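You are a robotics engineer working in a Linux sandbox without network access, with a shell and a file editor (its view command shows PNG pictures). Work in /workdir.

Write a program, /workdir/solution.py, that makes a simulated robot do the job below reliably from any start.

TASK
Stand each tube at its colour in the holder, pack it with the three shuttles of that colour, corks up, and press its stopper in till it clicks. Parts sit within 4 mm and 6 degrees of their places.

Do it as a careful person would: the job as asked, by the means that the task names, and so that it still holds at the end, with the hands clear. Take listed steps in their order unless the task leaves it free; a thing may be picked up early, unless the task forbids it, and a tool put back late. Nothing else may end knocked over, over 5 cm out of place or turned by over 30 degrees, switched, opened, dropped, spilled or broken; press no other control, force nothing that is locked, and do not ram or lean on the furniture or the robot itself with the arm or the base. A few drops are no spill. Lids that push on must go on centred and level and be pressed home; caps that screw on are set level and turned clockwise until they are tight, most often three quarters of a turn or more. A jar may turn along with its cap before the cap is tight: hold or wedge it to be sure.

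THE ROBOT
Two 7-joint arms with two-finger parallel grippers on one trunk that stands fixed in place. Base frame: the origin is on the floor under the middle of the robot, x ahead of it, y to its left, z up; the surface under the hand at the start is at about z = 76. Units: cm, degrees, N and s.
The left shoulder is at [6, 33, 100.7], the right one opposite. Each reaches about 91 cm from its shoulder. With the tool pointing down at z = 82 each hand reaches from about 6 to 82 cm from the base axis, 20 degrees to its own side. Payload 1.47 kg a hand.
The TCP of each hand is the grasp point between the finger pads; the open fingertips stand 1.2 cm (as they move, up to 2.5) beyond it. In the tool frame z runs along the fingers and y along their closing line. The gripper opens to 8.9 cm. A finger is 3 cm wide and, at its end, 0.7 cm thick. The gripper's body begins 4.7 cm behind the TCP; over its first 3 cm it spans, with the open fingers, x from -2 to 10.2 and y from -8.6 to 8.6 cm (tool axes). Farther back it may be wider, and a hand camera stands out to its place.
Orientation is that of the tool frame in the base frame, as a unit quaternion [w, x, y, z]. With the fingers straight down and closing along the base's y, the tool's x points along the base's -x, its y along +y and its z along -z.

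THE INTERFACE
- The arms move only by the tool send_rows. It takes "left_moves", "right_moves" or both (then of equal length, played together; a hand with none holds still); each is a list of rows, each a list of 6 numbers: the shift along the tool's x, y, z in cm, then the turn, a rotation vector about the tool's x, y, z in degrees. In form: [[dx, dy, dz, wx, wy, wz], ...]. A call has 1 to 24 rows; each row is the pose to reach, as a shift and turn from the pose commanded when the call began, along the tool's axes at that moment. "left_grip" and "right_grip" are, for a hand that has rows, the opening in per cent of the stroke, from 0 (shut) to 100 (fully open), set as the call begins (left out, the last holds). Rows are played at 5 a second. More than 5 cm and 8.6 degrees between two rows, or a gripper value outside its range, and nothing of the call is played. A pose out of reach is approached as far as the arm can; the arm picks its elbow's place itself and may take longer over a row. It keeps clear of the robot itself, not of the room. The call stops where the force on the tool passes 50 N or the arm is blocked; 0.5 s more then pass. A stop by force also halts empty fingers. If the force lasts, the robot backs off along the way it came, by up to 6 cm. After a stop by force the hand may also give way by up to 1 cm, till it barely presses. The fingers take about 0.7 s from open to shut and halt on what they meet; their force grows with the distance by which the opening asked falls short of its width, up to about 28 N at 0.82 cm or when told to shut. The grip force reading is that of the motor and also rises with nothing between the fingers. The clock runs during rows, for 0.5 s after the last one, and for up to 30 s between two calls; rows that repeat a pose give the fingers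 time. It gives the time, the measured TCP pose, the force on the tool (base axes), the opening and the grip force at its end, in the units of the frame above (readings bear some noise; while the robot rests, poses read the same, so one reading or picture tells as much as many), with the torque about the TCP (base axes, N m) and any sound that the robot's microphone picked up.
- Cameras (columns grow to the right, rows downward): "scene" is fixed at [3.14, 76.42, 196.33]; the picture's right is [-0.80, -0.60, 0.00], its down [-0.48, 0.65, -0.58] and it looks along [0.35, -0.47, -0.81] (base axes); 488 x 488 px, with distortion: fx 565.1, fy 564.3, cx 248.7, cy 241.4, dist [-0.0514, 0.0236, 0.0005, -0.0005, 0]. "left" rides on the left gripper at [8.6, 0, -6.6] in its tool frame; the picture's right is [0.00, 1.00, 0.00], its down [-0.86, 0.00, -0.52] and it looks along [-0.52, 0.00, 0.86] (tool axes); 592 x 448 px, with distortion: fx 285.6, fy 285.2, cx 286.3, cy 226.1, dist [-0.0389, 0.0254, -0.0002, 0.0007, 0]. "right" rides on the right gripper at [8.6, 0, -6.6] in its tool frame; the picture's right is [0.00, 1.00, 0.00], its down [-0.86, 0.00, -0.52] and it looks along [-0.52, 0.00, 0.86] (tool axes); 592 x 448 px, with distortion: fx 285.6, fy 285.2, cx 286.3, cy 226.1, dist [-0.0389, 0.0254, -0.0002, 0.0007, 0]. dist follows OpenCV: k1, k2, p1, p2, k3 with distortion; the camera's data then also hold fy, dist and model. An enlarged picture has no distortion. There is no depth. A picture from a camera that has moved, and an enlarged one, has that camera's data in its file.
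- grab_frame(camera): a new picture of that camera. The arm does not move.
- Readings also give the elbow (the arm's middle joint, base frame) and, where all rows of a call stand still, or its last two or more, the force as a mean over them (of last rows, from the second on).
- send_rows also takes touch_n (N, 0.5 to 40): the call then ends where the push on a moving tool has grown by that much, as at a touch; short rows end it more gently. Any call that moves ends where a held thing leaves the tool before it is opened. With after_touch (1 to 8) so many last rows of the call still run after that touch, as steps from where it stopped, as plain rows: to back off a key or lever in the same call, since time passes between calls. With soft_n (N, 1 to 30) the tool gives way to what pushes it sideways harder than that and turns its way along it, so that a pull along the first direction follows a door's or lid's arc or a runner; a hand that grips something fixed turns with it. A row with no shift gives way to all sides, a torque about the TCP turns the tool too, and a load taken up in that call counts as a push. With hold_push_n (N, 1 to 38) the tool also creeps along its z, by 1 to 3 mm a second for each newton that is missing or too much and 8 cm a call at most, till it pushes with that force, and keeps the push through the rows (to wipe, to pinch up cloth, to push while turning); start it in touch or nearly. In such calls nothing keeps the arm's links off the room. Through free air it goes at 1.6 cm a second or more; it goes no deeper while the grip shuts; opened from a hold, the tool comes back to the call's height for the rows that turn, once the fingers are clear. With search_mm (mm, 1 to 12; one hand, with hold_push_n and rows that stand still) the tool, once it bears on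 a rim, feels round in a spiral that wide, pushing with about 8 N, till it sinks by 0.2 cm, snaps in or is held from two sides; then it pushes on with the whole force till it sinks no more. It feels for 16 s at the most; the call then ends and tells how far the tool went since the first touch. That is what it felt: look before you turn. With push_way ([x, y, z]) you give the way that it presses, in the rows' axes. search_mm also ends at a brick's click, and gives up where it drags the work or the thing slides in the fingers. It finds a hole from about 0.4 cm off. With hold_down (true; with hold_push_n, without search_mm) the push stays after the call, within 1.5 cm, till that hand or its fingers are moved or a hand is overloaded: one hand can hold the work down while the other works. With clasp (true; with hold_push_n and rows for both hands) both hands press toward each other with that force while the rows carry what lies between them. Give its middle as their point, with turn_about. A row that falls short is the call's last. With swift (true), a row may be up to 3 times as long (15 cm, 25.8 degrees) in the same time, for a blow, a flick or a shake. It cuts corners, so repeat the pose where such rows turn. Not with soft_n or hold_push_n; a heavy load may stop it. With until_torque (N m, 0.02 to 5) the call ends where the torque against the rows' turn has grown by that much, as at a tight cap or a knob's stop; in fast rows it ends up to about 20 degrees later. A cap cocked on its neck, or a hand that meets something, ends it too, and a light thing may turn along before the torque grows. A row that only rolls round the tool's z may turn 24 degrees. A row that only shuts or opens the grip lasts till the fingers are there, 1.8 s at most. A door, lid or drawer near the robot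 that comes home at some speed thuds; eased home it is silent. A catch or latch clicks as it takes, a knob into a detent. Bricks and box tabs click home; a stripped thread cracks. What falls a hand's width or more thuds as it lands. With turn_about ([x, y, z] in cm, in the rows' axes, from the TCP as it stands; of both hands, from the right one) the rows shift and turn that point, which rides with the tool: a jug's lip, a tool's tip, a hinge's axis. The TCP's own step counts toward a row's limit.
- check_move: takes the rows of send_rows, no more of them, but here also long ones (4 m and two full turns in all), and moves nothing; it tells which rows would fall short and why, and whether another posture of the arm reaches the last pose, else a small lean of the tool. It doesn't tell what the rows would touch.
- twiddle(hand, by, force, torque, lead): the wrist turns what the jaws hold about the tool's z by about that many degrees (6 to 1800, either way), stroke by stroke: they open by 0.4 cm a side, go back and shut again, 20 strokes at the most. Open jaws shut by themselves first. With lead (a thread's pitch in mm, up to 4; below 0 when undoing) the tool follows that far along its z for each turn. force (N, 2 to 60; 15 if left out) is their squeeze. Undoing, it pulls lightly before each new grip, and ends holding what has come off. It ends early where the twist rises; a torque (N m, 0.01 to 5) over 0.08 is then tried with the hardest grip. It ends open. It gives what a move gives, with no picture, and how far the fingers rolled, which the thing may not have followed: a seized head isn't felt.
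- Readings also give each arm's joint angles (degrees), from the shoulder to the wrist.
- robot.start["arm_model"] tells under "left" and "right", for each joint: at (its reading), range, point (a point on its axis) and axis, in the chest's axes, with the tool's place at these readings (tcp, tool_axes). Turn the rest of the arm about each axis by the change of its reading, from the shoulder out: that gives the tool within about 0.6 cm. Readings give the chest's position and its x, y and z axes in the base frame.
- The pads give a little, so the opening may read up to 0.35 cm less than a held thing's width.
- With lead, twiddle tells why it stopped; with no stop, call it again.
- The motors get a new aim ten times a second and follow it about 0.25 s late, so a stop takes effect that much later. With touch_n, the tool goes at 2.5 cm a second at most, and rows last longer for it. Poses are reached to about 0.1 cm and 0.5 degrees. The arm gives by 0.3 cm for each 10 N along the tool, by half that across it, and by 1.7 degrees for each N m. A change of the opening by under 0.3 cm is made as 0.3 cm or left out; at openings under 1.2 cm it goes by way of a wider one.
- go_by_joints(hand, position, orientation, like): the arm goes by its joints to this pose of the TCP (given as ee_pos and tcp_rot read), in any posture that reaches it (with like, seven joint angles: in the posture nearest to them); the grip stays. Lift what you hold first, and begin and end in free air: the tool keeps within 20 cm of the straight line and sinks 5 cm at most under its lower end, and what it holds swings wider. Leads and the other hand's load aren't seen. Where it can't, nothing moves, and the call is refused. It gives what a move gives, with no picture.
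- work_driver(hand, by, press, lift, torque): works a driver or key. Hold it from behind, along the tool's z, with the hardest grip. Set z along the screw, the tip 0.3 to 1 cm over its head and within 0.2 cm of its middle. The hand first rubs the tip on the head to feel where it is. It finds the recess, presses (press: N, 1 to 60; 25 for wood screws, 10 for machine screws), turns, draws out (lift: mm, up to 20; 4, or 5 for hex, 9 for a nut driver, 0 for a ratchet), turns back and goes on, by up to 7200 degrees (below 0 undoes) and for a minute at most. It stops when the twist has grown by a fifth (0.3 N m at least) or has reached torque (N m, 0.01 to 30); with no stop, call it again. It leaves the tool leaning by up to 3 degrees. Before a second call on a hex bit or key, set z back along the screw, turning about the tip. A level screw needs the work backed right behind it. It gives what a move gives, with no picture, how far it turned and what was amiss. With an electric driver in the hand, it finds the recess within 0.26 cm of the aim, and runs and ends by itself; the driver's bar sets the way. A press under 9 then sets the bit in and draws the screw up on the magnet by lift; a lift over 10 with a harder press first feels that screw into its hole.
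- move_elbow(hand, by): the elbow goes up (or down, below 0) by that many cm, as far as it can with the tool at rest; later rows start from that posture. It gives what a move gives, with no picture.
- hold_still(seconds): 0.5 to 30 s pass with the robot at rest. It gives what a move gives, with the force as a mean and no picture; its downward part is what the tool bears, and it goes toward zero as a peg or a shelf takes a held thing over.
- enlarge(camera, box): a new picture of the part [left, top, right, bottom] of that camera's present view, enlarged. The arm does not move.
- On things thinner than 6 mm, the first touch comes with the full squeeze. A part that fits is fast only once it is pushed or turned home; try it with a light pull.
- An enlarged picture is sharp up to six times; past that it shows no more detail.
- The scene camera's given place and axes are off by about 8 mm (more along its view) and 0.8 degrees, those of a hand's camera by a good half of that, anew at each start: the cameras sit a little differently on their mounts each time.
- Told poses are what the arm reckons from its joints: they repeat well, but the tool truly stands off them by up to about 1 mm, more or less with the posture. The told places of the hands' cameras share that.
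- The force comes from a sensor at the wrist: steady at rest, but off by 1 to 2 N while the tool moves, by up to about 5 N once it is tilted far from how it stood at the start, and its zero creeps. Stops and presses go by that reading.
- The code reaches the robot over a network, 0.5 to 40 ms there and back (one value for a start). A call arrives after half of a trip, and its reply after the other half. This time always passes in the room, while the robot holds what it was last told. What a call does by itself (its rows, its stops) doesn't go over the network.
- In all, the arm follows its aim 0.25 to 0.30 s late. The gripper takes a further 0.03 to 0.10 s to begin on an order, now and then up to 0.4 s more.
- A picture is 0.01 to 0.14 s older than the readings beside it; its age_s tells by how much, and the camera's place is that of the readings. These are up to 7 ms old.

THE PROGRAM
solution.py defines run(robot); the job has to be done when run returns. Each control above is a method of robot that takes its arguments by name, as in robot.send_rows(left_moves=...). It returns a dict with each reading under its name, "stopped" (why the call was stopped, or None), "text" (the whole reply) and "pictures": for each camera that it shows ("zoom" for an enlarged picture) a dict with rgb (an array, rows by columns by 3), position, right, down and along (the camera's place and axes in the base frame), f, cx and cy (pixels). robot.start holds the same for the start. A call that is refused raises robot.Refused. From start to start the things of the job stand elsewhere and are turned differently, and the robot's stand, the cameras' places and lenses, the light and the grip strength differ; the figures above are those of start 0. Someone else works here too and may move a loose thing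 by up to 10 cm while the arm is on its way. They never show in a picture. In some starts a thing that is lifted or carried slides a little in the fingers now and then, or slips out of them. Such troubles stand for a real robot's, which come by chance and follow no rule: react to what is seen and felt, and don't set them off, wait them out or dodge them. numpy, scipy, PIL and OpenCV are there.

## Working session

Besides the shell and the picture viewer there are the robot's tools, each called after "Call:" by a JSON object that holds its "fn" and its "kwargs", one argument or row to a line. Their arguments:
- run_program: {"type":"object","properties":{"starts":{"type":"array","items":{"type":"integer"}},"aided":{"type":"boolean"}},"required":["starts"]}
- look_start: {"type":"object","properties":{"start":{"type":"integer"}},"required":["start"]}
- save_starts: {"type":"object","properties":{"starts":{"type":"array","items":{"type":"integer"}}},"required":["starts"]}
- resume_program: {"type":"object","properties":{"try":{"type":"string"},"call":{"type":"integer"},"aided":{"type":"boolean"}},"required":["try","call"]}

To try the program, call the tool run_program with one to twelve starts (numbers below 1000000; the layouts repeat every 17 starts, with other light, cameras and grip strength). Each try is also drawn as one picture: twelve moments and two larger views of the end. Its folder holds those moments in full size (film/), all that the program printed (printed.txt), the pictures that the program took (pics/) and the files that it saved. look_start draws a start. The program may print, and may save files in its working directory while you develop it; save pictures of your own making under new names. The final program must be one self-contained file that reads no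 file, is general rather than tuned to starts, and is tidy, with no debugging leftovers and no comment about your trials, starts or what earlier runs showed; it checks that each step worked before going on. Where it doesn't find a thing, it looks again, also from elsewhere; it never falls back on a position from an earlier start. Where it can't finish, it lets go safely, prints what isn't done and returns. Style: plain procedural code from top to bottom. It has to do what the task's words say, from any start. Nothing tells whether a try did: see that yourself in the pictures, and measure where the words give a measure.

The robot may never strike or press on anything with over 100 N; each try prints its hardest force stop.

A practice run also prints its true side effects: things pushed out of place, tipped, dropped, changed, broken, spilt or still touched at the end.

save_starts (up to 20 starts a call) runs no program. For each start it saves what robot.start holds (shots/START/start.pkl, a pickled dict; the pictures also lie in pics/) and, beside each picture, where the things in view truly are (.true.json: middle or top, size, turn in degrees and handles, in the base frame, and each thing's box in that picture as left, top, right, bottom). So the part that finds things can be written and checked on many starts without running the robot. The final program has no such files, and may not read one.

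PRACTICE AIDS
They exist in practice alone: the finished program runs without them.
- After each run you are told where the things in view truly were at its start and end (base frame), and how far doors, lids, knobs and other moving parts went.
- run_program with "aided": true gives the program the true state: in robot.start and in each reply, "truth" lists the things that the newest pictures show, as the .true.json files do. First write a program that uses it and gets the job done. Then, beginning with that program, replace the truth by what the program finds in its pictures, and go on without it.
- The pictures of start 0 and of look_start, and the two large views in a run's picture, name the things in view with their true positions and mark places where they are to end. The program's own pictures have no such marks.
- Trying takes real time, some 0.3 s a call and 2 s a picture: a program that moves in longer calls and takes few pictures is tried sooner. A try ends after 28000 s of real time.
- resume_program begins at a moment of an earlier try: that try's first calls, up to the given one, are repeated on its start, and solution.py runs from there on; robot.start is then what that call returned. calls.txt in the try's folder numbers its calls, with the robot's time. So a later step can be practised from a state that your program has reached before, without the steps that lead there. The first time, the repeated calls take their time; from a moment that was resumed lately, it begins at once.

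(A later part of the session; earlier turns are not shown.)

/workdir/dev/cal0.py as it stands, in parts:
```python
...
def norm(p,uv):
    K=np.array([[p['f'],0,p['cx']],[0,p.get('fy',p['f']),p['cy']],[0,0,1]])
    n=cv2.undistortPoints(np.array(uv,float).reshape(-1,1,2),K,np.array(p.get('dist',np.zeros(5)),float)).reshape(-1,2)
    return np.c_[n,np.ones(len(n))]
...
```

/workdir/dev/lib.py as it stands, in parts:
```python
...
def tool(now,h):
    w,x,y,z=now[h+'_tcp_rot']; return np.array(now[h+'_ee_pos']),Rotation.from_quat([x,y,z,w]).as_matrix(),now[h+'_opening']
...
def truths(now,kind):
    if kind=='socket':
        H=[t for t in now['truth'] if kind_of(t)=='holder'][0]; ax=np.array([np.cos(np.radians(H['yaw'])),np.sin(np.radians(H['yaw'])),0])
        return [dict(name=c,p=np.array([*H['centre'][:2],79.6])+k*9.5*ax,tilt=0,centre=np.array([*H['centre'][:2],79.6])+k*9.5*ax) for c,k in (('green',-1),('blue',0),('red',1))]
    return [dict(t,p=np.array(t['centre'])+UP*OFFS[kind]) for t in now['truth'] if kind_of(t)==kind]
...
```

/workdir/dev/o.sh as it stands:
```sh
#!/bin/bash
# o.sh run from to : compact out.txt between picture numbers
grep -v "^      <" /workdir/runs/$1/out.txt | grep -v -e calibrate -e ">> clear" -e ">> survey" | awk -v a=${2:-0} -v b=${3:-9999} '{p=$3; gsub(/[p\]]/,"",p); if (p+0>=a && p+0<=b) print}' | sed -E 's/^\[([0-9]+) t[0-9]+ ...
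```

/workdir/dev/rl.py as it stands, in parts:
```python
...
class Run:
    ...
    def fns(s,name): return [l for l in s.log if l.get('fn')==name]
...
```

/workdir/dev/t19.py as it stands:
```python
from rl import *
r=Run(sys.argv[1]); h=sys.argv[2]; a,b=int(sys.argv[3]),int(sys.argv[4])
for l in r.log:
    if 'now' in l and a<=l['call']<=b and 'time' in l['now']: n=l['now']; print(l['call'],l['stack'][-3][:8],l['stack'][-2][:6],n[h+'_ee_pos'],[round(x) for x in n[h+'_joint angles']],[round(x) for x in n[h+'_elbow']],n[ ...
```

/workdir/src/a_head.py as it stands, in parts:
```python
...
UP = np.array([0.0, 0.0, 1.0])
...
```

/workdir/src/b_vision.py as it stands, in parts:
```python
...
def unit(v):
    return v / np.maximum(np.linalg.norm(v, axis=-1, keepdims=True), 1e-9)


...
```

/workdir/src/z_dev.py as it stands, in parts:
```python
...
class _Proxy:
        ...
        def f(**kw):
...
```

View /workdir/runs/013_start111/film.png

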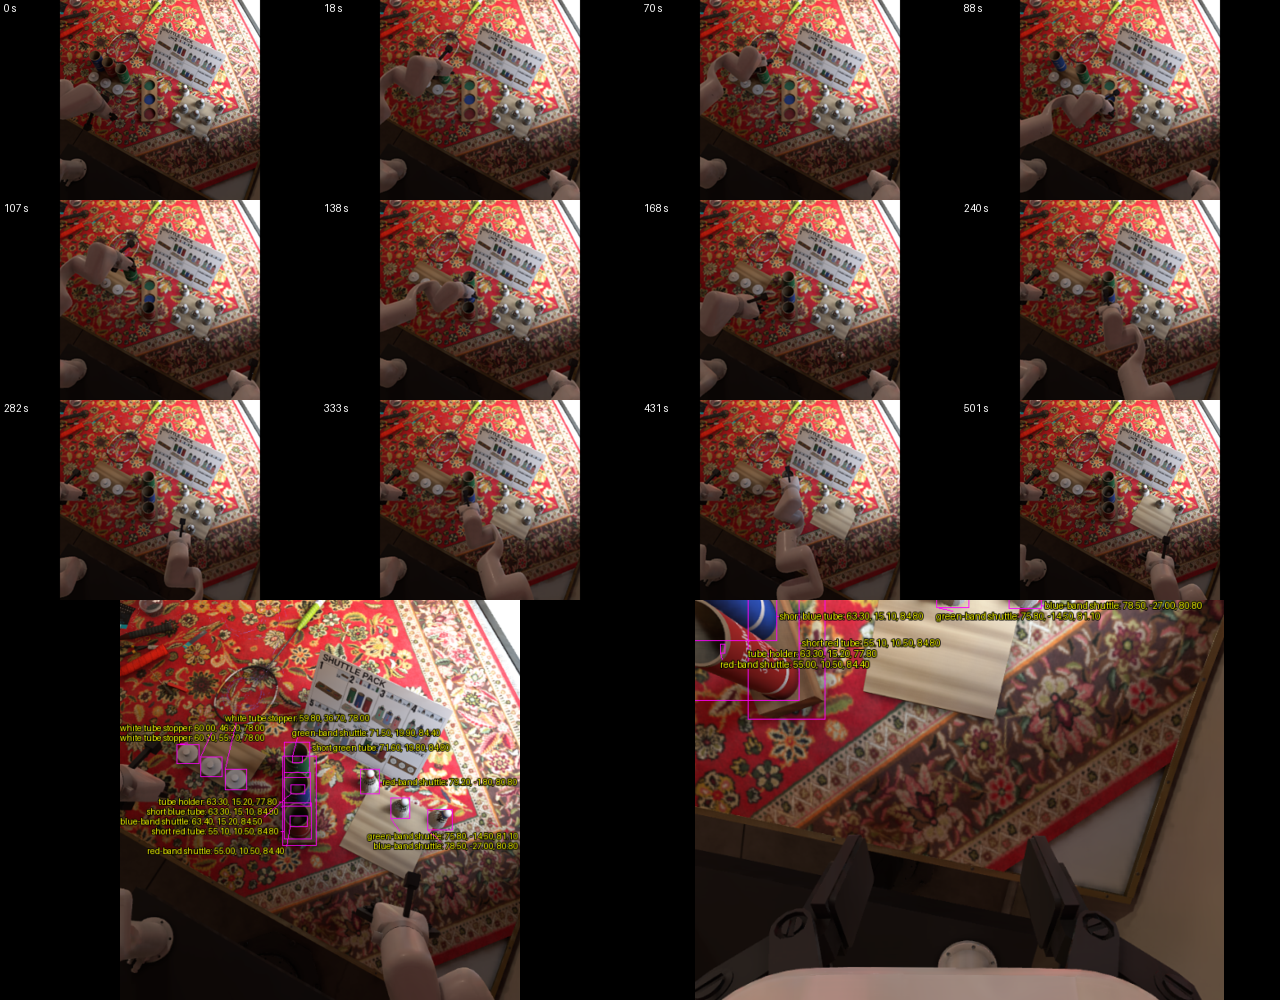

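```bash
cd /workdir/dev; ./o.sh 013_start108 36 60 | grep -v find_st | cut -c1-135 | head -24; ./o.sh 013_start108 118 137 | cut -c1-135| head -12; cat > t20.py <<'E'
from rl import *
r=Run(sys.argv[1]); kind=sys.argv[2]; a,b=int(sys.argv[3]),int(sys.argv[4]); last={}
for l in r.log:
    if 'now' in l and a<=l['call']<=b:
        cur=[(t['name'][:5],t['centre'],t['tilt']) for t in truths(l['now'],kind)] if 'truth' in l['now'] else []
        new=[c for c in cur if not any(c[0]==d[0] and np.allclose(c[1],d[1],atol=0.15) for d in last.values())]
        for c in new: last[len(last)]=c
        if new and l['call']>a+int(sys.argv[5]): print(l['call'],l['n'],new)
E
python3 t20.py 013_start108 shuttle 0 160 100; python3 t20.py 013_start108 shuttle 0 370 325;python3 t20.py 013_start108 stopper 0 370 325
```

```text
100:36 fit_held shuttle -> [[-0.66 0.14 1.93] p33.1 r-0.5, 0.55]
102:37 fit_held shuttle -> [[-0.66 0.14 1.93] p33.0 r-0.6, 0.54]
103:37 line_up rim -> [64.42 -1.16 92.4 ]
109:39 fit_held shuttle -> [[-0.66 0.15 1.94] p33.9 r-1.1, 0.54]
111:40 fit_held shuttle -> [[-0.67 0.14 1.94] p34.0 r-1.3, 0.58]
112:40 line_up rim -> [64.41 -1.16 92.4 ]
113:40 lower_in rim -> [[64.41 -1.16 92.4 ], 6.60]
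118:42 count_corks -> [0, [0.24, 0.13, 0.04]]
118:42 >> pack_shuttle green
118:42 >> pick_up <shuttle green [ 50.74 -25.22 84.2 ] lean 0.0 s0.50> [45.38 -2.04 92.4 ] <tube green [45.38 -2.04 92.4 ] lean 0.0 s0.
118:42 plan_grip -> [right, [-0.73 0. 1.87] p33.0 r0.0, 9.86]
128:45 STOP stopped in row 7 (right hand): the held thing left the tool; the commanded pose is now the measured one
128:45 ['heard: thud']
128:45 SETBACK stopped in row 7 (right hand): the held thing left the tool; the commanded pose is now the measured one
152:55 world 37.8s {'blue': ([54.97, -1.66, 79.6 ]), 'red': ([64.42, -1.1 , 79.6 ]), 'green': ([45.49, -2.19, 79.6 ])} 
152:55 >> stand_tube red
152:55 >> stand_tube green
152:55 >> stand_tube blue
152:55 >> pack_shuttle green
152:55 >> pick_up <shuttle green [ 51.27 -26.3 84.2 ] lean 0.0 s0.49> [45.46 -2.06 92.4 ] <tube green [45.46 -2.06 92.4 ] lean 0.0 s0.6
152:55 plan_grip -> [right, [-0.73 0. 1.87] p33.0 r0.0, 8.42]
165:60 fit_held shuttle -> [[-0.66 0.13 1.95] p33.1 r-0.9, 0.58]
321:118 fit_held shuttle -> [[-0.67 0.14 1.95] p33.3 r-0.4, 0.57]
323:119 fit_held shuttle -> [[-0.68 0.15 1.95] p33.2 r-0.6, 0.53]
324:119 line_up rim -> [45.5 -2.15 92.4 ]
325:119 lower_in rim -> [[45.5 -2.15 92.4 ], 6.60]
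330:121 count_corks -> [3, [0.28, 0.31, 0.60]]
330:121 >> pack_shuttle blue
330:121 >> pick_up <shuttle blue [ 67.79 -42.18 84.2 ] lean 0.0 s0.37> [54.93 -1.53 92.4 ] <tube blue [54.93 -1.53 92.4 ] lean 0.0 s0.6
330:121 plan_grip -> [right, [-0.73 0. 1.87] p33.0 r0.0, -8.45]
334:123 find_standing shuttle -> [<shuttle None [ 67.68 -42.18 84.2 ] lean 0.0 s0.47>]
340:124 STOP stopped in row 19 (right hand): the held thing left the tool; the commanded pose is now the measured one
340:124 ['heard: thud']
340:124 SETBACK stopped in row 19 (right hand): the held thing left the tool; the commanded pose is now the measured one
101 36 [('red-b', [64.4, -1.0, 97.6], 1)]
104 37 [('red-b', [64.5, -1.1, 96.7], 2)]
105 37 [('red-b', [64.4, -1.0, 98.7], 2)]
106 37 [('red-b', [61.1, -9.6, 100.5], 2)]
108 38 [('red-b', [57.4, -4.8, 100.5], 2)]
113 40 [('red-b', [64.5, -0.9, 90.2], 1)]
114 40 [('red-b', [64.4, -0.8, 81.9], 0)]
127 45 [('green', [50.8, -25.2, 84.2], 1)]
128 45 [('green', [51.4, -26.1, 81.1], 0)]
160 58 [('green', [51.4, -26.3, 81.2], 1)]
326 119 [('green', [45.5, -1.9, 86.9], 0)]
338 124 [('blue-', [67.9, -42.2, 81.2], 0)]
339 124 [('blue-', [67.8, -42.2, 84.2], 0)]
340 124 [('blue-', [52.4, -16.3, 80.3], 0)]
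```

```bash
cd /workdir/dev; cat > t21.py <<'E'
from rl import *
for d in sorted(glob.glob(f'/workdir/runs/{sys.argv[1]}*')):
    r=Run(os.path.basename(d)); calls={l['call']:l for l in r.log if 'now' in l}; o=[]
    for l in r.fns('line_up'):
        c=calls[l['call']]; 
        if 'pack_shuttle' not in c['stack']: continue
        h='left' if 'left_moves' in c['kw'] else 'right'; now=c['now']; tcp,F,_=tool(now,h)
        fh=[f for f in r.fns('fit_held') if f['call']<=l['call']]; held=fh[-2]['res'][0]; n=fh[-1]['n']
        sh=min(truths(now,'shuttle'),key=lambda t:np.linalg.norm(t['centre']-tcp)); tb=min(truths(now,'tube'),key=lambda t:np.linalg.norm((t['centre']-tcp)[:2]))
        a=unit(F[:,0]*[1,1,0]); B=np.array([a,np.cross(UP,a)])
        nxt=calls[l['call']+1]; nxt=nxt if nxt['kw'].get('touch_n') else calls[l['call']+2]; ok=nxt['now'][h+'_ee_pos'][2]<tcp[2]-3
        e=B@(np.array(sh['centre'])-tb['centre']); m=B@(l['res']-tb['centre'])
        o.append(f"{'' if ok else 'X'}{n}:{e[0]*10:.0f},{e[1]*10:.0f}/{sh['tilt']}{'t' if tb['tilt'] else ''}")
    print(d[-3:],*o)
E
python3 t21.py 013
```

```text
100 37:-1,-1/1 58:1,0/1 66:1,-0/0 74:0,0/0 82:0,1/1 90:0,0/1 98:0,0/1 106:0,0/1 114:1,-0/1
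101 37:0,0/0 45:0,0/1 53:0,0/0 61:0,0/0 69:1,-0/0 90:0,0/0 98:-0,1/0 106:1,-0/0 114:0,-1/0
102 37:2,1/0 45:1,1/0 53:0,0/0 X61:1,1/0 X64:1,1/0 67:1,-0/0 75:-1,1/0 X83:-1,1/0 86:0,0/0 94:1,1/0 X102:-1,1/0 X105:0,0/0 X108:-0,1/1 111:1,1/0 119:-1,-1/0
103 37:-1,-1/0 45:0,0/0 53:0,0/0 61:-1,-0/0 69:1,-0/0 77:0,0/0 97:-1,1/0 105:1,-0/1 113:0,-1/0
104 37:1,0/1 45:0,1/0 X53:-2,3/1 56:0,0/1 77:1,1/1 88:1,1/1 102:0,1/1 110:1,0/0 118:1,-0/0 126:0,0/1
105 37:0,0/0 45:-10,-39/0 48:-16,19/1 51:59,-5/2 54:-8,-43/1 70:-14,-42/1 73:-21,16/0 76:-24,41/1 X79:-11,-41/1
106 37:0,0/0 45:0,0/0 53:1,-1/0 61:1,-1/0 69:0,0/0 77:-0,1/0 85:-0,-1/0 93:1,0/0 101:1,1/0
107 37:0,0/0 45:1,1/0 53:0,0/0 61:0,0/0 82:1,-1/0 90:-1,-1/0 98:-1,1/0 116:-0,1/0 124:1,1/2
108 X37:0,0/1 40:0,1/1 61:-0,1/0 69:0,0/0 77:1,-0/0 85:-0,1/0 93:-1,-1/1 101:-1,0/0 119:1,1/0 140:-1,-1/1
109 37:0,0/0 45:0,0/0 53:0,0/0 64:0,0/0 72:-1,-1/0 80:1,-0/0 88:0,0/0 96:0,0/0 104:0,0/0
110 37:0,0/0 45:1,-0/0 53:-1,-0/0 61:0,0/0 69:0,0/0 77:-1,-1/0 85:-1,1/0 93:-1,-1/0 101:-1,-1/0
111 49:-1,-1/0 57:0,0/1 65:0,0/0 73:1,-1/1 93:1,0/0 X101:1,2/1 106:1,1/1
```

```bash
cd /workdir/dev; ./o.sh 013_start105 39 54 | cut -c1-130; python3 t19.py 013_start105 right 114 135 | cut -c1-170;  python3 t19.py 013_start102 right 168 188 | cut -c1-170
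```

```text
109:39 count_corks -> [0, [0.16, 0.05, 0.05]]
109:39 >> pack_shuttle green
109:39 >> pick_up <shuttle green [ 60.12 -23.36 84.2 ] lean 0.0 s0.51> [74.81 2.86 92.4 ] <tube green [74.81 2.86 92.4 ] lean 0.0 
109:39 plan_grip -> [right, [-0.68 0. 1.94] p38.0 r0.0, 10.10]
113:41 find_standing shuttle -> [<shuttle green [ 60.06 -23.36 84.2 ] lean 0.0 s0.55>]
122:44 fit_held shuttle -> [[-0.51 0.05 2.11] p37.9 r-0.1, 0.58]
124:45 fit_held shuttle -> [[-0.5 0.05 2.11] p37.9 r-0.1, 0.55]
125:45 line_up rim -> [74.74 2.82 92.4 ]
131:47 fit_held shuttle -> [[-0.51 0.05 2.11] p37.9 r0.7, 0.55]
133:48 fit_held shuttle -> [[-0.51 0.05 2.1 ] p38.0 r0.9, 0.49]
134:48 line_up rim -> [74.69 2.85 92.4 ]
140:50 fit_held shuttle -> [[-0.5 0.05 2.11] p38.9 r0.9, 0.44]
142:51 fit_held shuttle -> [[-0.51 0.06 2.1 ] p39.0 r1.0, 0.43]
143:51 line_up rim -> [74.67 2.86 92.4 ]
150:53 fit_held shuttle -> [[-0.51 0.05 2.11] p38.8 r0.9, 0.58]
152:54 fit_held shuttle -> [[-0.5 0.06 2.1 ] p38.8 r0.9, 0.57]
153:54 line_up rim -> [74.69 2.87 92.4 ]
156:54 SETBACK the part kept catching on the rim's edge
114 pack_shu pick_u [59.22, -23.47, 90.05] [64, 31, -74, 122, -97, -34, 104] [18, -21, 125] 4.48 [0.1, 0.7, -0.3] 
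115 pack_shu pick_u [59.24, -23.45, 86.12] [59, 32, -68, 128, -82, -32, 88] [19, -21, 125] 4.48 [-0.2, 0.4, -0.4] 
117 pick_up squeez [59.24, -23.45, 86.13] [59, 32, -68, 128, -82, -32, 88] [19, -21, 125] 2.52 [-0.2, 0.4, -0.4] 
118 pick_up shift [59.34, -23.54, 89.12] [62, 29, -71, 123, -95, -32, 101] [18, -21, 125] 2.52 [0.0, 0.6, -0.5] 
119 line_up travel [67.96, -5.98, 105.16] [35, 60, -74, 30, -104, -74, 158] [30, -22, 114] 2.52 [-0.2, 0.4, -0.2] 
121 line_up travel [64.28, -1.06, 105.17] [52, 55, -76, 48, -110, -69, 156] [25, -17, 116] 2.52 [-0.4, 0.7, 0.1] 
123 lower_in line_u [65.38, -0.52, 105.2] [40, 60, -76, 27, -107, -73, 166] [29, -20, 114] 2.52 [-0.1, 0.5, -0.1] 
125 line_up shift [65.38, -0.56, 105.16] [42, 60, -78, 29, -105, -74, 165] [29, -20, 114] 2.52 [-0.1, 0.6, -0.2] 
126 lower_in shift [65.35, -0.48, 101.7] [53, 58, -76, 51, -108, -65, 154] [25, -16, 115] 2.52 [0.1, 0.6, 1.0] stopped in row 9 (right h
127 lower_in shift [65.4, -0.6, 103.66] [49, 58, -76, 43, -108, -69, 158] [27, -17, 115] 2.52 [-0.2, 0.3, -0.2] 
128 line_up travel [65.35, -0.6, 105.27] [39, 61, -78, 24, -104, -75, 167] [30, -21, 114] 2.48 [-0.1, 0.3, -0.2] 
130 line_up travel [61.68, 4.27, 105.28] [55, 59, -83, 40, -106, -72, 165] [25, -15, 115] 2.48 [-0.3, 0.6, -0.2] 
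132 lower_in line_u [62.12, 4.47, 105.26] [48, 62, -83, 28, -104, -74, 172] [27, -17, 114] 2.48 [0.0, 0.5, 0.1] 
134 line_up shift [62.22, 4.38, 105.25] [48, 61, -83, 28, -104, -74, 171] [27, -17, 114] 2.48 [0.0, 0.3, -0.3] 
135 lower_in shift [62.13, 4.5, 101.69] [60, 58, -78, 52, -110, -65, 160] [23, -13, 115] 2.48 [-0.3, 0.3, 0.5] stopped in row 9 (right h
169 line_up shift [44.77, 15.64, 102.51] [96, 10, -47, 112, 15, 29, -10] [9, -24, 129] 2.47 [0.6, -0.6, 0.5] 
170 lower_in shift [44.75, 15.7, 101.52] [98, 12, -49, 113, 18, 28, -12] [9, -23, 129] 2.47 [0.6, -0.4, 0.0] stopped in row 4 (right h
171 lower_in shift [44.89, 15.65, 103.66] [99, 10, -50, 110, 15, 31, -10] [9, -24, 129] 2.47 [0.4, -0.6, 0.2] 
172 line_up travel [45.17, 6.38, 105.46] [96, -11, -50, 123, -8, 32, -2] [10, -35, 130] 2.47 [0.6, -0.4, 0.5] 
174 line_up travel [39.84, 9.32, 105.47] [97, -13, -43, 125, -16, 32, 11] [10, -35, 130] 2.47 [0.6, -0.6, 0.5] 
176 lower_in line_u [44.84, 15.57, 102.63] [96, 10, -47, 112, 15, 29, -10] [9, -24, 129] 2.47 [0.7, -0.7, 0.5] 
178 line_up shift [44.79, 15.66, 102.62] [96, 10, -47, 112, 15, 29, -10] [9, -24, 129] 2.47 [0.7, -0.5, 0.3] 
179 lower_in shift [44.73, 15.68, 101.61] [95, 11, -46, 113, 16, 27, -11] [9, -24, 129] 2.47 [0.5, -0.8, 0.4] stopped in row 4 (right h
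180 lower_in shift [44.82, 15.62, 103.64] [96, 9, -46, 111, 13, 30, -9] [9, -24, 129] 2.47 [0.7, -0.7, 0.2] 
181 line_up travel [45.15, 6.42, 105.4] [93, -10, -47, 123, -6, 31, -3] [10, -34, 130] 2.47 [0.6, -0.6, 0.3] 
183 line_up travel [39.76, 9.42, 105.39] [94, -12, -40, 126, -16, 31, 11] [10, -35, 130] 2.47 [0.4, -0.9, 0.3] 
185 lower_in line_u [44.78, 15.63, 102.52] [93, 9, -43, 113, 13, 27, -9] [9, -24, 129] 2.47 [0.6, -0.6, 0.7] 
187 line_up shift [44.86, 15.65, 102.54] [93, 9, -43, 113, 13, 27, -9] [9, -24, 129] 2.47 [0.5, -0.6, 0.6] 
188 lower_in shift [44.89, 15.78, 102.56] [93, 10, -43, 112, 13, 28, -9] [9, -24, 129] 2.47 [0.7, -0.7, 0.5] 
```

```bash
cd /workdir; ls; wc -l src/*; cat src/a_head.py src/b_vision.py
```

```text
__pycache__
dev
pics
runs
shots
solution.py
src
src_v1
start0
view
   55 src/a_head.py
  285 src/b_vision.py
  170 src/c_find.py
  210 src/d_motion.py
  249 src/e_job.py
   53 src/z_dev.py
 1022 total
import cv2
import numpy as np
from scipy.ndimage import maximum_filter
from scipy.optimize import least_squares
from scipy.spatial.transform import Rotation

UP = np.array([0.0, 0.0, 1.0])
TABLE, BOARD, HOLDER_TOP = 76.0, 76.8, 79.6
COLOURS = ("red", "green", "blue")

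# Each part is a solid of revolution. Heights run along its axis from its origin: the middle of the
# tube's mouth, of the cork's dome, of the stopper's top face, of the socket's mouth. An outline is
# made of rings (height, radius, weight), walls (two heights and radii) and a dome (radius).
TUBE = [(-15.2, 3.5), (0, 3.5)]
SHUTTLE = [(-7.25, 3.02), (-1.0, 1.2), (-0.95, 1.26), (0.05, 1.26), (0.5, 1.16), (0.9, 0.89), (1.27, 0)]
STOPPER = [(-0.2, 3.5), (0, 3.5), (0.01, 1.18), (1.35, 1.18)]
SHAPES = {
    "rim": dict(profile=[(0, 3.5)], rings=[(0, 3.5, 1.0), (0, 3.2, 1.0)], walls=[], dome=0),
    "barrel": dict(profile=TUBE, rings=[(-15.2, 3.5, 0.7)], walls=[(-15.0, 3.5, -0.6, 3.5)], dome=0),
    "cork": dict(profile=SHUTTLE, rings=[(0, 1.27, 0.5)], walls=[], dome=1.27),
    "skirt": dict(profile=SHUTTLE, walls=[(-6.6, 2.94, -3.0, 1.89)], dome=0,
                  rings=[(-7.25, 3.02, 1.0), (-3.03, 1.79, 0.4), (-2.65, 1.68, 0.25), (-2.05, 1.51, 0.25)]),
    "stopper": dict(profile=STOPPER, rings=[(0, 3.5, 1.0), (1.33, 1.17, 0.7), (0.02, 1.18, 0.3)],
                    walls=[(0.2, 1.18, 1.2, 1.18)], dome=0),
    "socket": dict(profile=[(0, 0)], rings=[(-0.1, 3.62, 1.0)], walls=[], dome=0),
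}
PIECES = {"tube": ("rim", "barrel"), "shuttle": ("cork", "skirt"), "stopper": ("stopper", "stopper")}
for whole in ("tube", "shuttle"):
    top, rest = (SHAPES[piece] for piece in PIECES[whole])
    SHAPES[whole] = dict(rest, rings=top["rings"] + rest["rings"], dome=top["dome"])
FOOT = {"tube": 15.2, "shuttle": 7.4, "stopper": 1.0}
MARKS = {"tube": (3.5, 3.2), "rim": (3.5, 3.2), "shuttle": (1.3,), "stopper": (3.5,), "socket": (3.65,)}
SURE = {"tube": 0.45, "shuttle": 0.33, "stopper": 0.38, "socket": 0.52}
RIM = HOLDER_TOP - 2.4 + FOOT["tube"]
SEATED = {"tube": RIM, "shuttle": RIM + 0.8, "stopper": RIM + 0.2}
LEVELS = {kind: [TABLE + foot, BOARD + foot] for kind, foot in FOOT.items()}
LEVELS.update(socket=[HOLDER_TOP], tube=LEVELS["tube"] + [RIM], stopper=LEVELS["stopper"] + [RIM + 0.2])
CORKS = [RIM - 14.8 + FOOT["shuttle"] + 2.5 * layer for layer in range(3)]

SHOULDER = {"left": np.array([6, 33, 100.7]), "right": np.array([6, -33, 100.7])}
SIDE = {"left": 1, "right": -1}
SURVEY = [(42, 40, 110, 0, 20), (58, 44, 110, 30, 35), (64, 26, 110, -5, 30), (60, 4, 108, -20, 40),
          (48, 14, 110, -40, 25)]
CLEAR = 96.0

# How each part is taken: the hand's usual pitch, the openings (%) before and in the grip, and its width.
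GRIPS = {
    "tube": dict(pitch=20, wide=95, shut=74, width=6.9),
    "shuttle": dict(pitch=33, wide=50, shut=24, width=2.5),
    "stopper": dict(pitch=25, wide=48, shut=0, width=2.4),
}


class Setback(Exception):
    """A step didn't come out as it should."""


# ---------------------------------------------------------------- cameras

def unit(v):
    return v / np.maximum(np.linalg.norm(v, axis=-1, keepdims=True), 1e-9)


def camera(picture, mount):
    """The camera that took a picture, with the mount's error (shift, turn) taken out."""
    u, _, vt = np.linalg.svd(np.column_stack([picture["right"], picture["down"], picture["along"]]))
    axes = u @ vt
    return dict(
        at=np.array(picture["position"]) + axes @ mount[:3],
        axes=axes @ Rotation.from_rotvec(mount[3:]).as_matrix(),
        focal=np.array([picture["f"], picture.get("fy", picture["f"])], float),
        middle=np.array([picture["cx"], picture["cy"]], float),
        dist=np.array(picture.get("dist", np.zeros(5)), float),
        rgb=picture["rgb"])


def project(view, points):
    q = (points - view["at"]) @ view["axes"]
    depth = np.maximum(q[..., 2], 1e-3)
    x, y = np.clip(q[..., 0] / depth, -3, 3), np.clip(q[..., 1] / depth, -3, 3)
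    k1, k2, p1, p2, k3 = view["dist"]
    r = x * x + y * y
    near = np.minimum(r, 2.5)
    gain = 1 + near * (k1 + near * (k2 + near * k3))
    u = x * gain + 2 * p1 * x * y + p2 * (r + 2 * x * x)
    v = y * gain + 2 * p2 * x * y + p1 * (r + 2 * y * y)
    return np.stack([u, v], -1) * view["focal"] + view["middle"]


def sample(image, pixels):
    """The image's values at these pixels; zero outside it."""
    flat = pixels.reshape(-1, 2).astype(np.float32)
    padded = np.pad(flat, ((0, -len(flat) % 256), (0, 0))).reshape(-1, 256, 2)
    values = cv2.remap(image, padded, None, cv2.INTER_LINEAR)
    return values.reshape(padded.shape[0] * 256, -1)[:len(flat)].reshape(pixels.shape[:-1] + image.shape[2:])


def slopes(rgb, blur):
    smooth = cv2.GaussianBlur(rgb.astype(np.float32), (0, 0), blur)
    return cv2.Scharr(smooth, cv2.CV_32F, 1, 0, scale=1 / 32), cv2.Scharr(smooth, cv2.CV_32F, 0, 1, scale=1 / 32)


def edge_field(rgb, blur):
    """Per pixel: the edge's energy along twice its direction (two values), and in all. It is measured
    against the grain and against gradual shading."""
    gx, gy = slopes(rgb, blur)
    xx, yy, xy = (gx * gx).sum(2), (gy * gy).sum(2), (gx * gy).sum(2)
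    grain = (0.035 * cv2.GaussianBlur(rgb.astype(np.float32).mean(2), (0, 0), 4) + 1.2) ** 2 / blur ** 2
    shading = 2 * np.square(slopes(rgb, 6 * blur)).sum((0, 3))
    return np.dstack([xx - yy, 2 * xy, xx + yy]) / (grain + shading)[..., None]


def finger_reach(opening):
    return 1.2 + np.sqrt(5.5 ** 2 - (opening / 2 - 0.9) ** 2) - 4.2


def finger_boxes(opening):
    """The fingers and their links as boxes (low corner, high corner) in the tool frame."""
    tip, face = finger_reach(opening), opening / 2
    boxes = [((-1.5, face, tip - 3.8), (1.5, face + 0.7, tip)),
             ((-0.8, face, tip - 5.0), (0.8, face + 1.4, tip - 1.2)),
             ((-1.5, face, tip - 6.0), (1.5, face + 2.2, tip - 3.8)),
             ((-1.0, face, -6.0), (1.0, face + 4.6, tip - 5.0))]
    return boxes + [((a[0], -b[1], a[2]), (b[0], -a[1], b[2])) for a, b in boxes]


def box_points(low, high, pitch):
    steps = [np.linspace(a, b, int(np.ceil((b - a) / pitch)) + 1) for a, b in zip(low, high)]
    return np.stack(np.meshgrid(*steps), -1).reshape(-1, 3)


def make_view(picture, mount, tcp, frame, opening):
    """A camera with its edge fields and, per pixel, how far it sees before the hand is in the way."""
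    view = dict(camera(picture, mount), tcp=tcp, frame=frame)
    sees = np.full(view["rgb"].shape[:2], 200, np.float32)
    slices = []
    for low, high in finger_boxes(opening) + [((-2, -5, -5.5), (3, 5, -4.5))]:
        for z in np.linspace(low[2], high[2], 7)[:-1]:
            points = tcp + box_points((*low[:2], z), (*high[:2], z + (high[2] - low[2]) / 6), 1.5) @ frame.T
            slices.append((np.linalg.norm(points - view["at"], axis=1).min(), project(view, points)))
    for distance, pixels in sorted(slices, key=lambda piece: -piece[0]):
        cv2.fillConvexPoly(sees, cv2.convexHull(np.round(pixels).astype(np.int32)), float(distance + 0.4))
    margin = 2 * int(view["focal"][0] / 110) + 1
    view["sees"] = cv2.erode(sees, np.ones((margin, margin)), borderValue=0)
    view["edges"] = edge_field(view["rgb"], 1.0)
    blurred = edge_field(view["rgb"], view["focal"][0] / 150)
    for name, field in (("fine", view["edges"]), ("coarse", blurred)):
        view[name] = field[..., :2] / (field[..., 2:] + 1)
    return view


def in_sight(view, points, pixels):
    return sample(view["sees"], pixels) > np.linalg.norm(points - view["at"], axis=-1)


def calibrate(pictures):
    """The mount's error that makes the table's pattern agree between these pictures, or None."""
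    sift, spots = cv2.SIFT_create(1500, contrastThreshold=0.02), []
    for picture in pictures:
        view = camera(picture, np.zeros(6))
        keys, marks = sift.detectAndCompute(cv2.cvtColor(view["rgb"], cv2.COLOR_RGB2GRAY), None)
        if len(keys) < 20:
            continue
        (fx, fy), (cx, cy) = view["focal"], view["middle"]
        pixels = np.array([key.pt for key in keys]).reshape(-1, 1, 2) - 0.25
        flat = cv2.undistortPoints(pixels, np.array([[fx, 0, cx], [0, fy, cy], [0, 0, 1]]), view["dist"])
        spots.append((picture, np.c_[flat[:, 0], np.ones(len(keys))], marks))

    def on_table(picture, rays, mount):
        view = camera(picture, mount)
        rays = rays @ view["axes"].T
        return view["at"][:2] + rays[:, :2] * (TABLE - view["at"][2]) / rays[:, 2:]

    pairs = []
    for i, (first, rays_a, marks_a) in enumerate(spots):
        for second, rays_b, marks_b in spots[:i]:
            matches = cv2.BFMatcher().knnMatch(marks_a, marks_b, k=2)
            matches = [m for m, rival in matches if m.distance < 0.75 * rival.distance]
            a, b = rays_a[[m.queryIdx for m in matches]], rays_b[[m.trainIdx for m in matches]]
            gap = on_table(first, a, np.zeros(6)) - on_table(second, b, np.zeros(6))
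            close = np.linalg.norm(gap, axis=1) < 2.5
            if close.sum() >= 20:
                flat = cv2.findHomography(a[close, :2], b[close, :2], cv2.RANSAC, 0.0035)[1][:, 0] > 0
                pairs.append((first, a[close][flat], second, b[close][flat]))
    if len(pairs) < 4:
        return None

    def gaps(mount):
        parts = [on_table(p, a, mount) - on_table(q, b, mount) for p, a, q, b in pairs]
        return np.concatenate(parts).ravel() * 38 / (38 - mount[2])

    return least_squares(gaps, np.zeros(6), loss="soft_l1", f_scale=0.05).x


# ---------------------------------------------------------------- outlines

def outline(kind, view, places, axes, density=1.0):
    """For each pose: points on the part's outline, their tangents and weights (zero where hidden)."""
    shape = SHAPES[kind]
    rise = ((view["at"] - places) * axes).sum(1, keepdims=True)
    out = view["at"] - places - rise * axes + 1e-4
    off = np.linalg.norm(out, axis=1, keepdims=True)
    local = np.stack([out / off, np.cross(axes, out / off), axes], 1)
    pieces = []

    def add(point, tangent, weight):
        columns = np.broadcast_arrays(*point, *tangent, weight, off)
        pieces.append(np.stack(columns[:7], -1))

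    for height, radius, weight in shape["rings"]:
        t = np.linspace(0, 2 * np.pi, int(density * (20 + 8 * radius)), endpoint=False)
        add((radius * np.cos(t), radius * np.sin(t), height), (-np.sin(t), np.cos(t), 0), weight)
    for h1, r1, h2, r2 in shape["walls"]:
        slope = (r2 - r1) / (h2 - h1)
        cos = (r1 + slope * (rise - h1)) / off
        height = np.linspace(h1, h2, int(density * min(2 + 2 * (h2 - h1), 14)))
        radius = r1 + slope * (height - h1)
        for side in (-1, 1):
            sin = side * np.sqrt(np.maximum(1 - cos ** 2, 0))
            add((radius * cos, radius * sin, height), (slope * cos, slope * sin, 1),
                np.clip(2 - 2 * abs(cos), 0, 1))
    if shape["dome"]:
        far = np.hypot(off, rise)
        lift, wide = shape["dome"] ** 2 / far, shape["dome"] * np.sqrt(1 - (shape["dome"] / far) ** 2)
        vx, vz = off / far, rise / far
        t = np.linspace(0, 2 * np.pi, int(density * 40), endpoint=False)
        height = lift * vz + wide * vx * np.cos(t)
        add((lift * vx - wide * vz * np.cos(t), wide * np.sin(t), height),
            (vz * np.sin(t), np.cos(t), -vx * np.sin(t)), 1.0 * (height > -0.05))
    points, tangents, weights = np.split(np.concatenate(pieces, 1), [3, 6], -1)
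    sight = unit(np.stack([off, 0 * off, rise], -1) - points)
    path = points[:, :, None] + sight[:, :, None] * np.array([0.15, 0.4, 1, 2, 4, 6, 7, 8, 12])[:, None]
    solid = np.interp(path[..., 2], *np.transpose(shape["profile"]), left=0, right=0)
    hidden = (np.hypot(path[..., 0], path[..., 1]) < solid - 0.02).any(2)
    # What shows right beside the head's edge would only be taken for that edge.
    passing = points - sight * points[..., 2:] / np.maximum(sight[..., 2:], 0.1)
    beside = np.linalg.norm(passing, axis=-1) < np.interp(0, *np.transpose(shape["profile"])) + 0.25
    length = np.linalg.norm(np.cross(unit(tangents), sight), axis=-1)
    weights = weights[..., 0] * length * ~(hidden | beside & (points[..., 2] < -0.5))
    return places[:, None] + points @ local, tangents @ local, weights


def across(view, points, tangents):
    """Pixels of outline points and twice the direction across the outline there, as (cos, sin)."""
    pixels = project(view, points)
    tx, ty = np.moveaxis(unit(project(view, points + 0.02 * tangents) - pixels), -1, 0)
    return pixels, np.stack([ty * ty - tx * tx, -2 * tx * ty], -1)


def tally(kind, views, places, axes, scale):
    """For each pose: how much of the outline follows edges in the pictures, and how much is in sight."""
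    places, axes = np.broadcast_arrays(np.atleast_2d(places), np.atleast_2d(axes))
    density = 1.0 if scale == "fine" else 0.5
    total, seen = 0, 0
    for view in views:
        points, tangents, weights = outline(kind, view, places, axes, density)
        pixels, normal = across(view, points, tangents)
        weights = weights * in_sight(view, points, pixels) / density
        total = total + (weights * (sample(view[scale], pixels) * normal).sum(-1)).sum(1)
        seen = seen + weights.sum(1)
    return total, seen


def agreement(kind, views, place, axis):
    """How well the pictures' edges follow the outline, from about 0 (chance) to 1."""
    total, seen = tally(kind, views, place, axis, "fine")
    return float(total[0] / (seen[0] + 8))


def evidence(kind, views, places, axes, scale="fine"):
    """For each pose: what speaks for it. An outline that is hidden counts neither for nor against."""
    total, seen = tally(kind, views, places, axes, scale)
    return total - 0.25 * seen


def refine(kind, views, place, axis, spread, reach=0.3, frame=np.eye(3)):
    """Fits a pose to the edges near its outline. Spread: how far it may be off along and about
    the frame's axes (three in cm, three in degrees)."""
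    place, axis = np.array(place, float), np.array(axis, float)
    stiff = np.kron(np.eye(2), frame.T) / (np.array(spread) * np.repeat([1, np.pi / 180], 3))[:, None]
    moved, steps = np.zeros(6), np.linspace(-1, 1, 25)
    for width in np.geomspace(reach, 0.08, 6):
        rows, gaps, trust = [], [], []
        for view in views:
            points, tangents, weights = (v[0] for v in outline(kind, view, place[None], axis[None], 2))
            sight = points - view["at"]
            pixel = np.linalg.norm(sight, axis=1) / view["focal"][0]
            normal = unit(np.cross(sight, tangents))
            span = np.maximum(1.5 * width, 2.5 * pixel)
            pixels = project(view, points[:, None] + (span[:, None] * steps)[..., None] * normal[:, None])
            energy = (sample(view["edges"], pixels)[..., :2] * across(view, points, tangents)[1][:, None]).sum(-1)
            before, here, after = energy[:, :-4], energy[:, 2:-2], energy[:, 4:]
            peak = (here >= energy[:, 1:-3]) & (here >= energy[:, 3:-1]) & (here > 0.1)
            merit = peak * np.sqrt(abs(here) / (abs(here) + 6)) * np.exp(-2 * steps[2:-2] ** 2)
            best = np.arange(len(points)), merit.argmax(1)
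            bend = np.maximum(2 * here[best] - before[best] - after[best], 1e-6)
            gaps.append(span * (steps[2:-2][best[1]] + np.clip((after[best] - before[best]) / bend, -1, 1) / 12))
            rows.append(np.c_[normal, np.cross(points - place, normal)])
            strong = peak[best] * abs(here[best]) / (abs(here[best]) + 1)
            trust.append(weights * strong * in_sight(view, points, pixels[:, 12]) / (0.1 ** 2 + (2 * pixel) ** 2))
        rows, gaps, trust = map(np.concatenate, (rows, gaps, trust))
        step = np.zeros(6)
        for _ in range(4):
            weight = trust / (1 + ((gaps - rows @ step) / (0.5 * width)) ** 2) ** 2
            step = np.linalg.solve((rows.T * weight) @ rows + stiff.T @ stiff,
                                   (rows.T * weight) @ gaps - stiff.T @ stiff @ moved)
        moved += step
        place, axis = place + step[:3], Rotation.from_rotvec(step[3:]).apply(axis)
    return place, axis


def ring_map(views, middle, half, radii, pitch=0.125):
    """Over a level square: how well the edges follow rings of these radii round each spot."""
    x, y = (m + np.arange(-h, h + pitch / 2, pitch) for m, h in zip(middle, np.broadcast_to(half, 2) + radii[0]))
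    spots = np.stack(np.broadcast_arrays(x[None], y[:, None], middle[2]), -1)
    n = int(radii[0] / pitch) + 3
    kx, ky = np.meshgrid(*[np.arange(-n, n + 1) * pitch] * 2)
    r = np.hypot(kx, ky) + 1e-6
    ring = sum(np.exp(-0.5 * ((r - radius) / 0.09) ** 2) for radius in radii)
    ring /= ring.sum()
    total, seen = 0, 0
    for view in views:
        pixels = project(view, spots)
        free = np.float32(in_sight(view, spots, pixels) & (unit(view["at"] - spots)[..., 2] > 0.6))
        if free.any():
            field = edge_field(sample(view["rgb"], pixels), 1.0)
            field = field[..., :2] * (free / (field[..., 2] + 1))[..., None]
            total = total + cv2.filter2D(field[..., 0], -1, ring * (kx * kx - ky * ky) / r ** 2)
            total = total + cv2.filter2D(field[..., 1], -1, ring * 2 * kx * ky / r ** 2)
            seen = seen + cv2.filter2D(free, -1, ring)
    score = np.zeros(spots.shape[:2]) + total / (seen + 0.5)
    edge = int(radii[0] / pitch)
    return spots[edge:-edge, edge:-edge], score[edge:-edge, edge:-edge]


def ring_peaks(views, middle, half, radii, count):
    spots, score = ring_map(views, middle, half, radii)
    peaks = (score == maximum_filter(score, 13)) & (score > 0.08)
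    order = np.argsort(-score[peaks])[:count]
    return spots[peaks][order], score[peaks][order]
```

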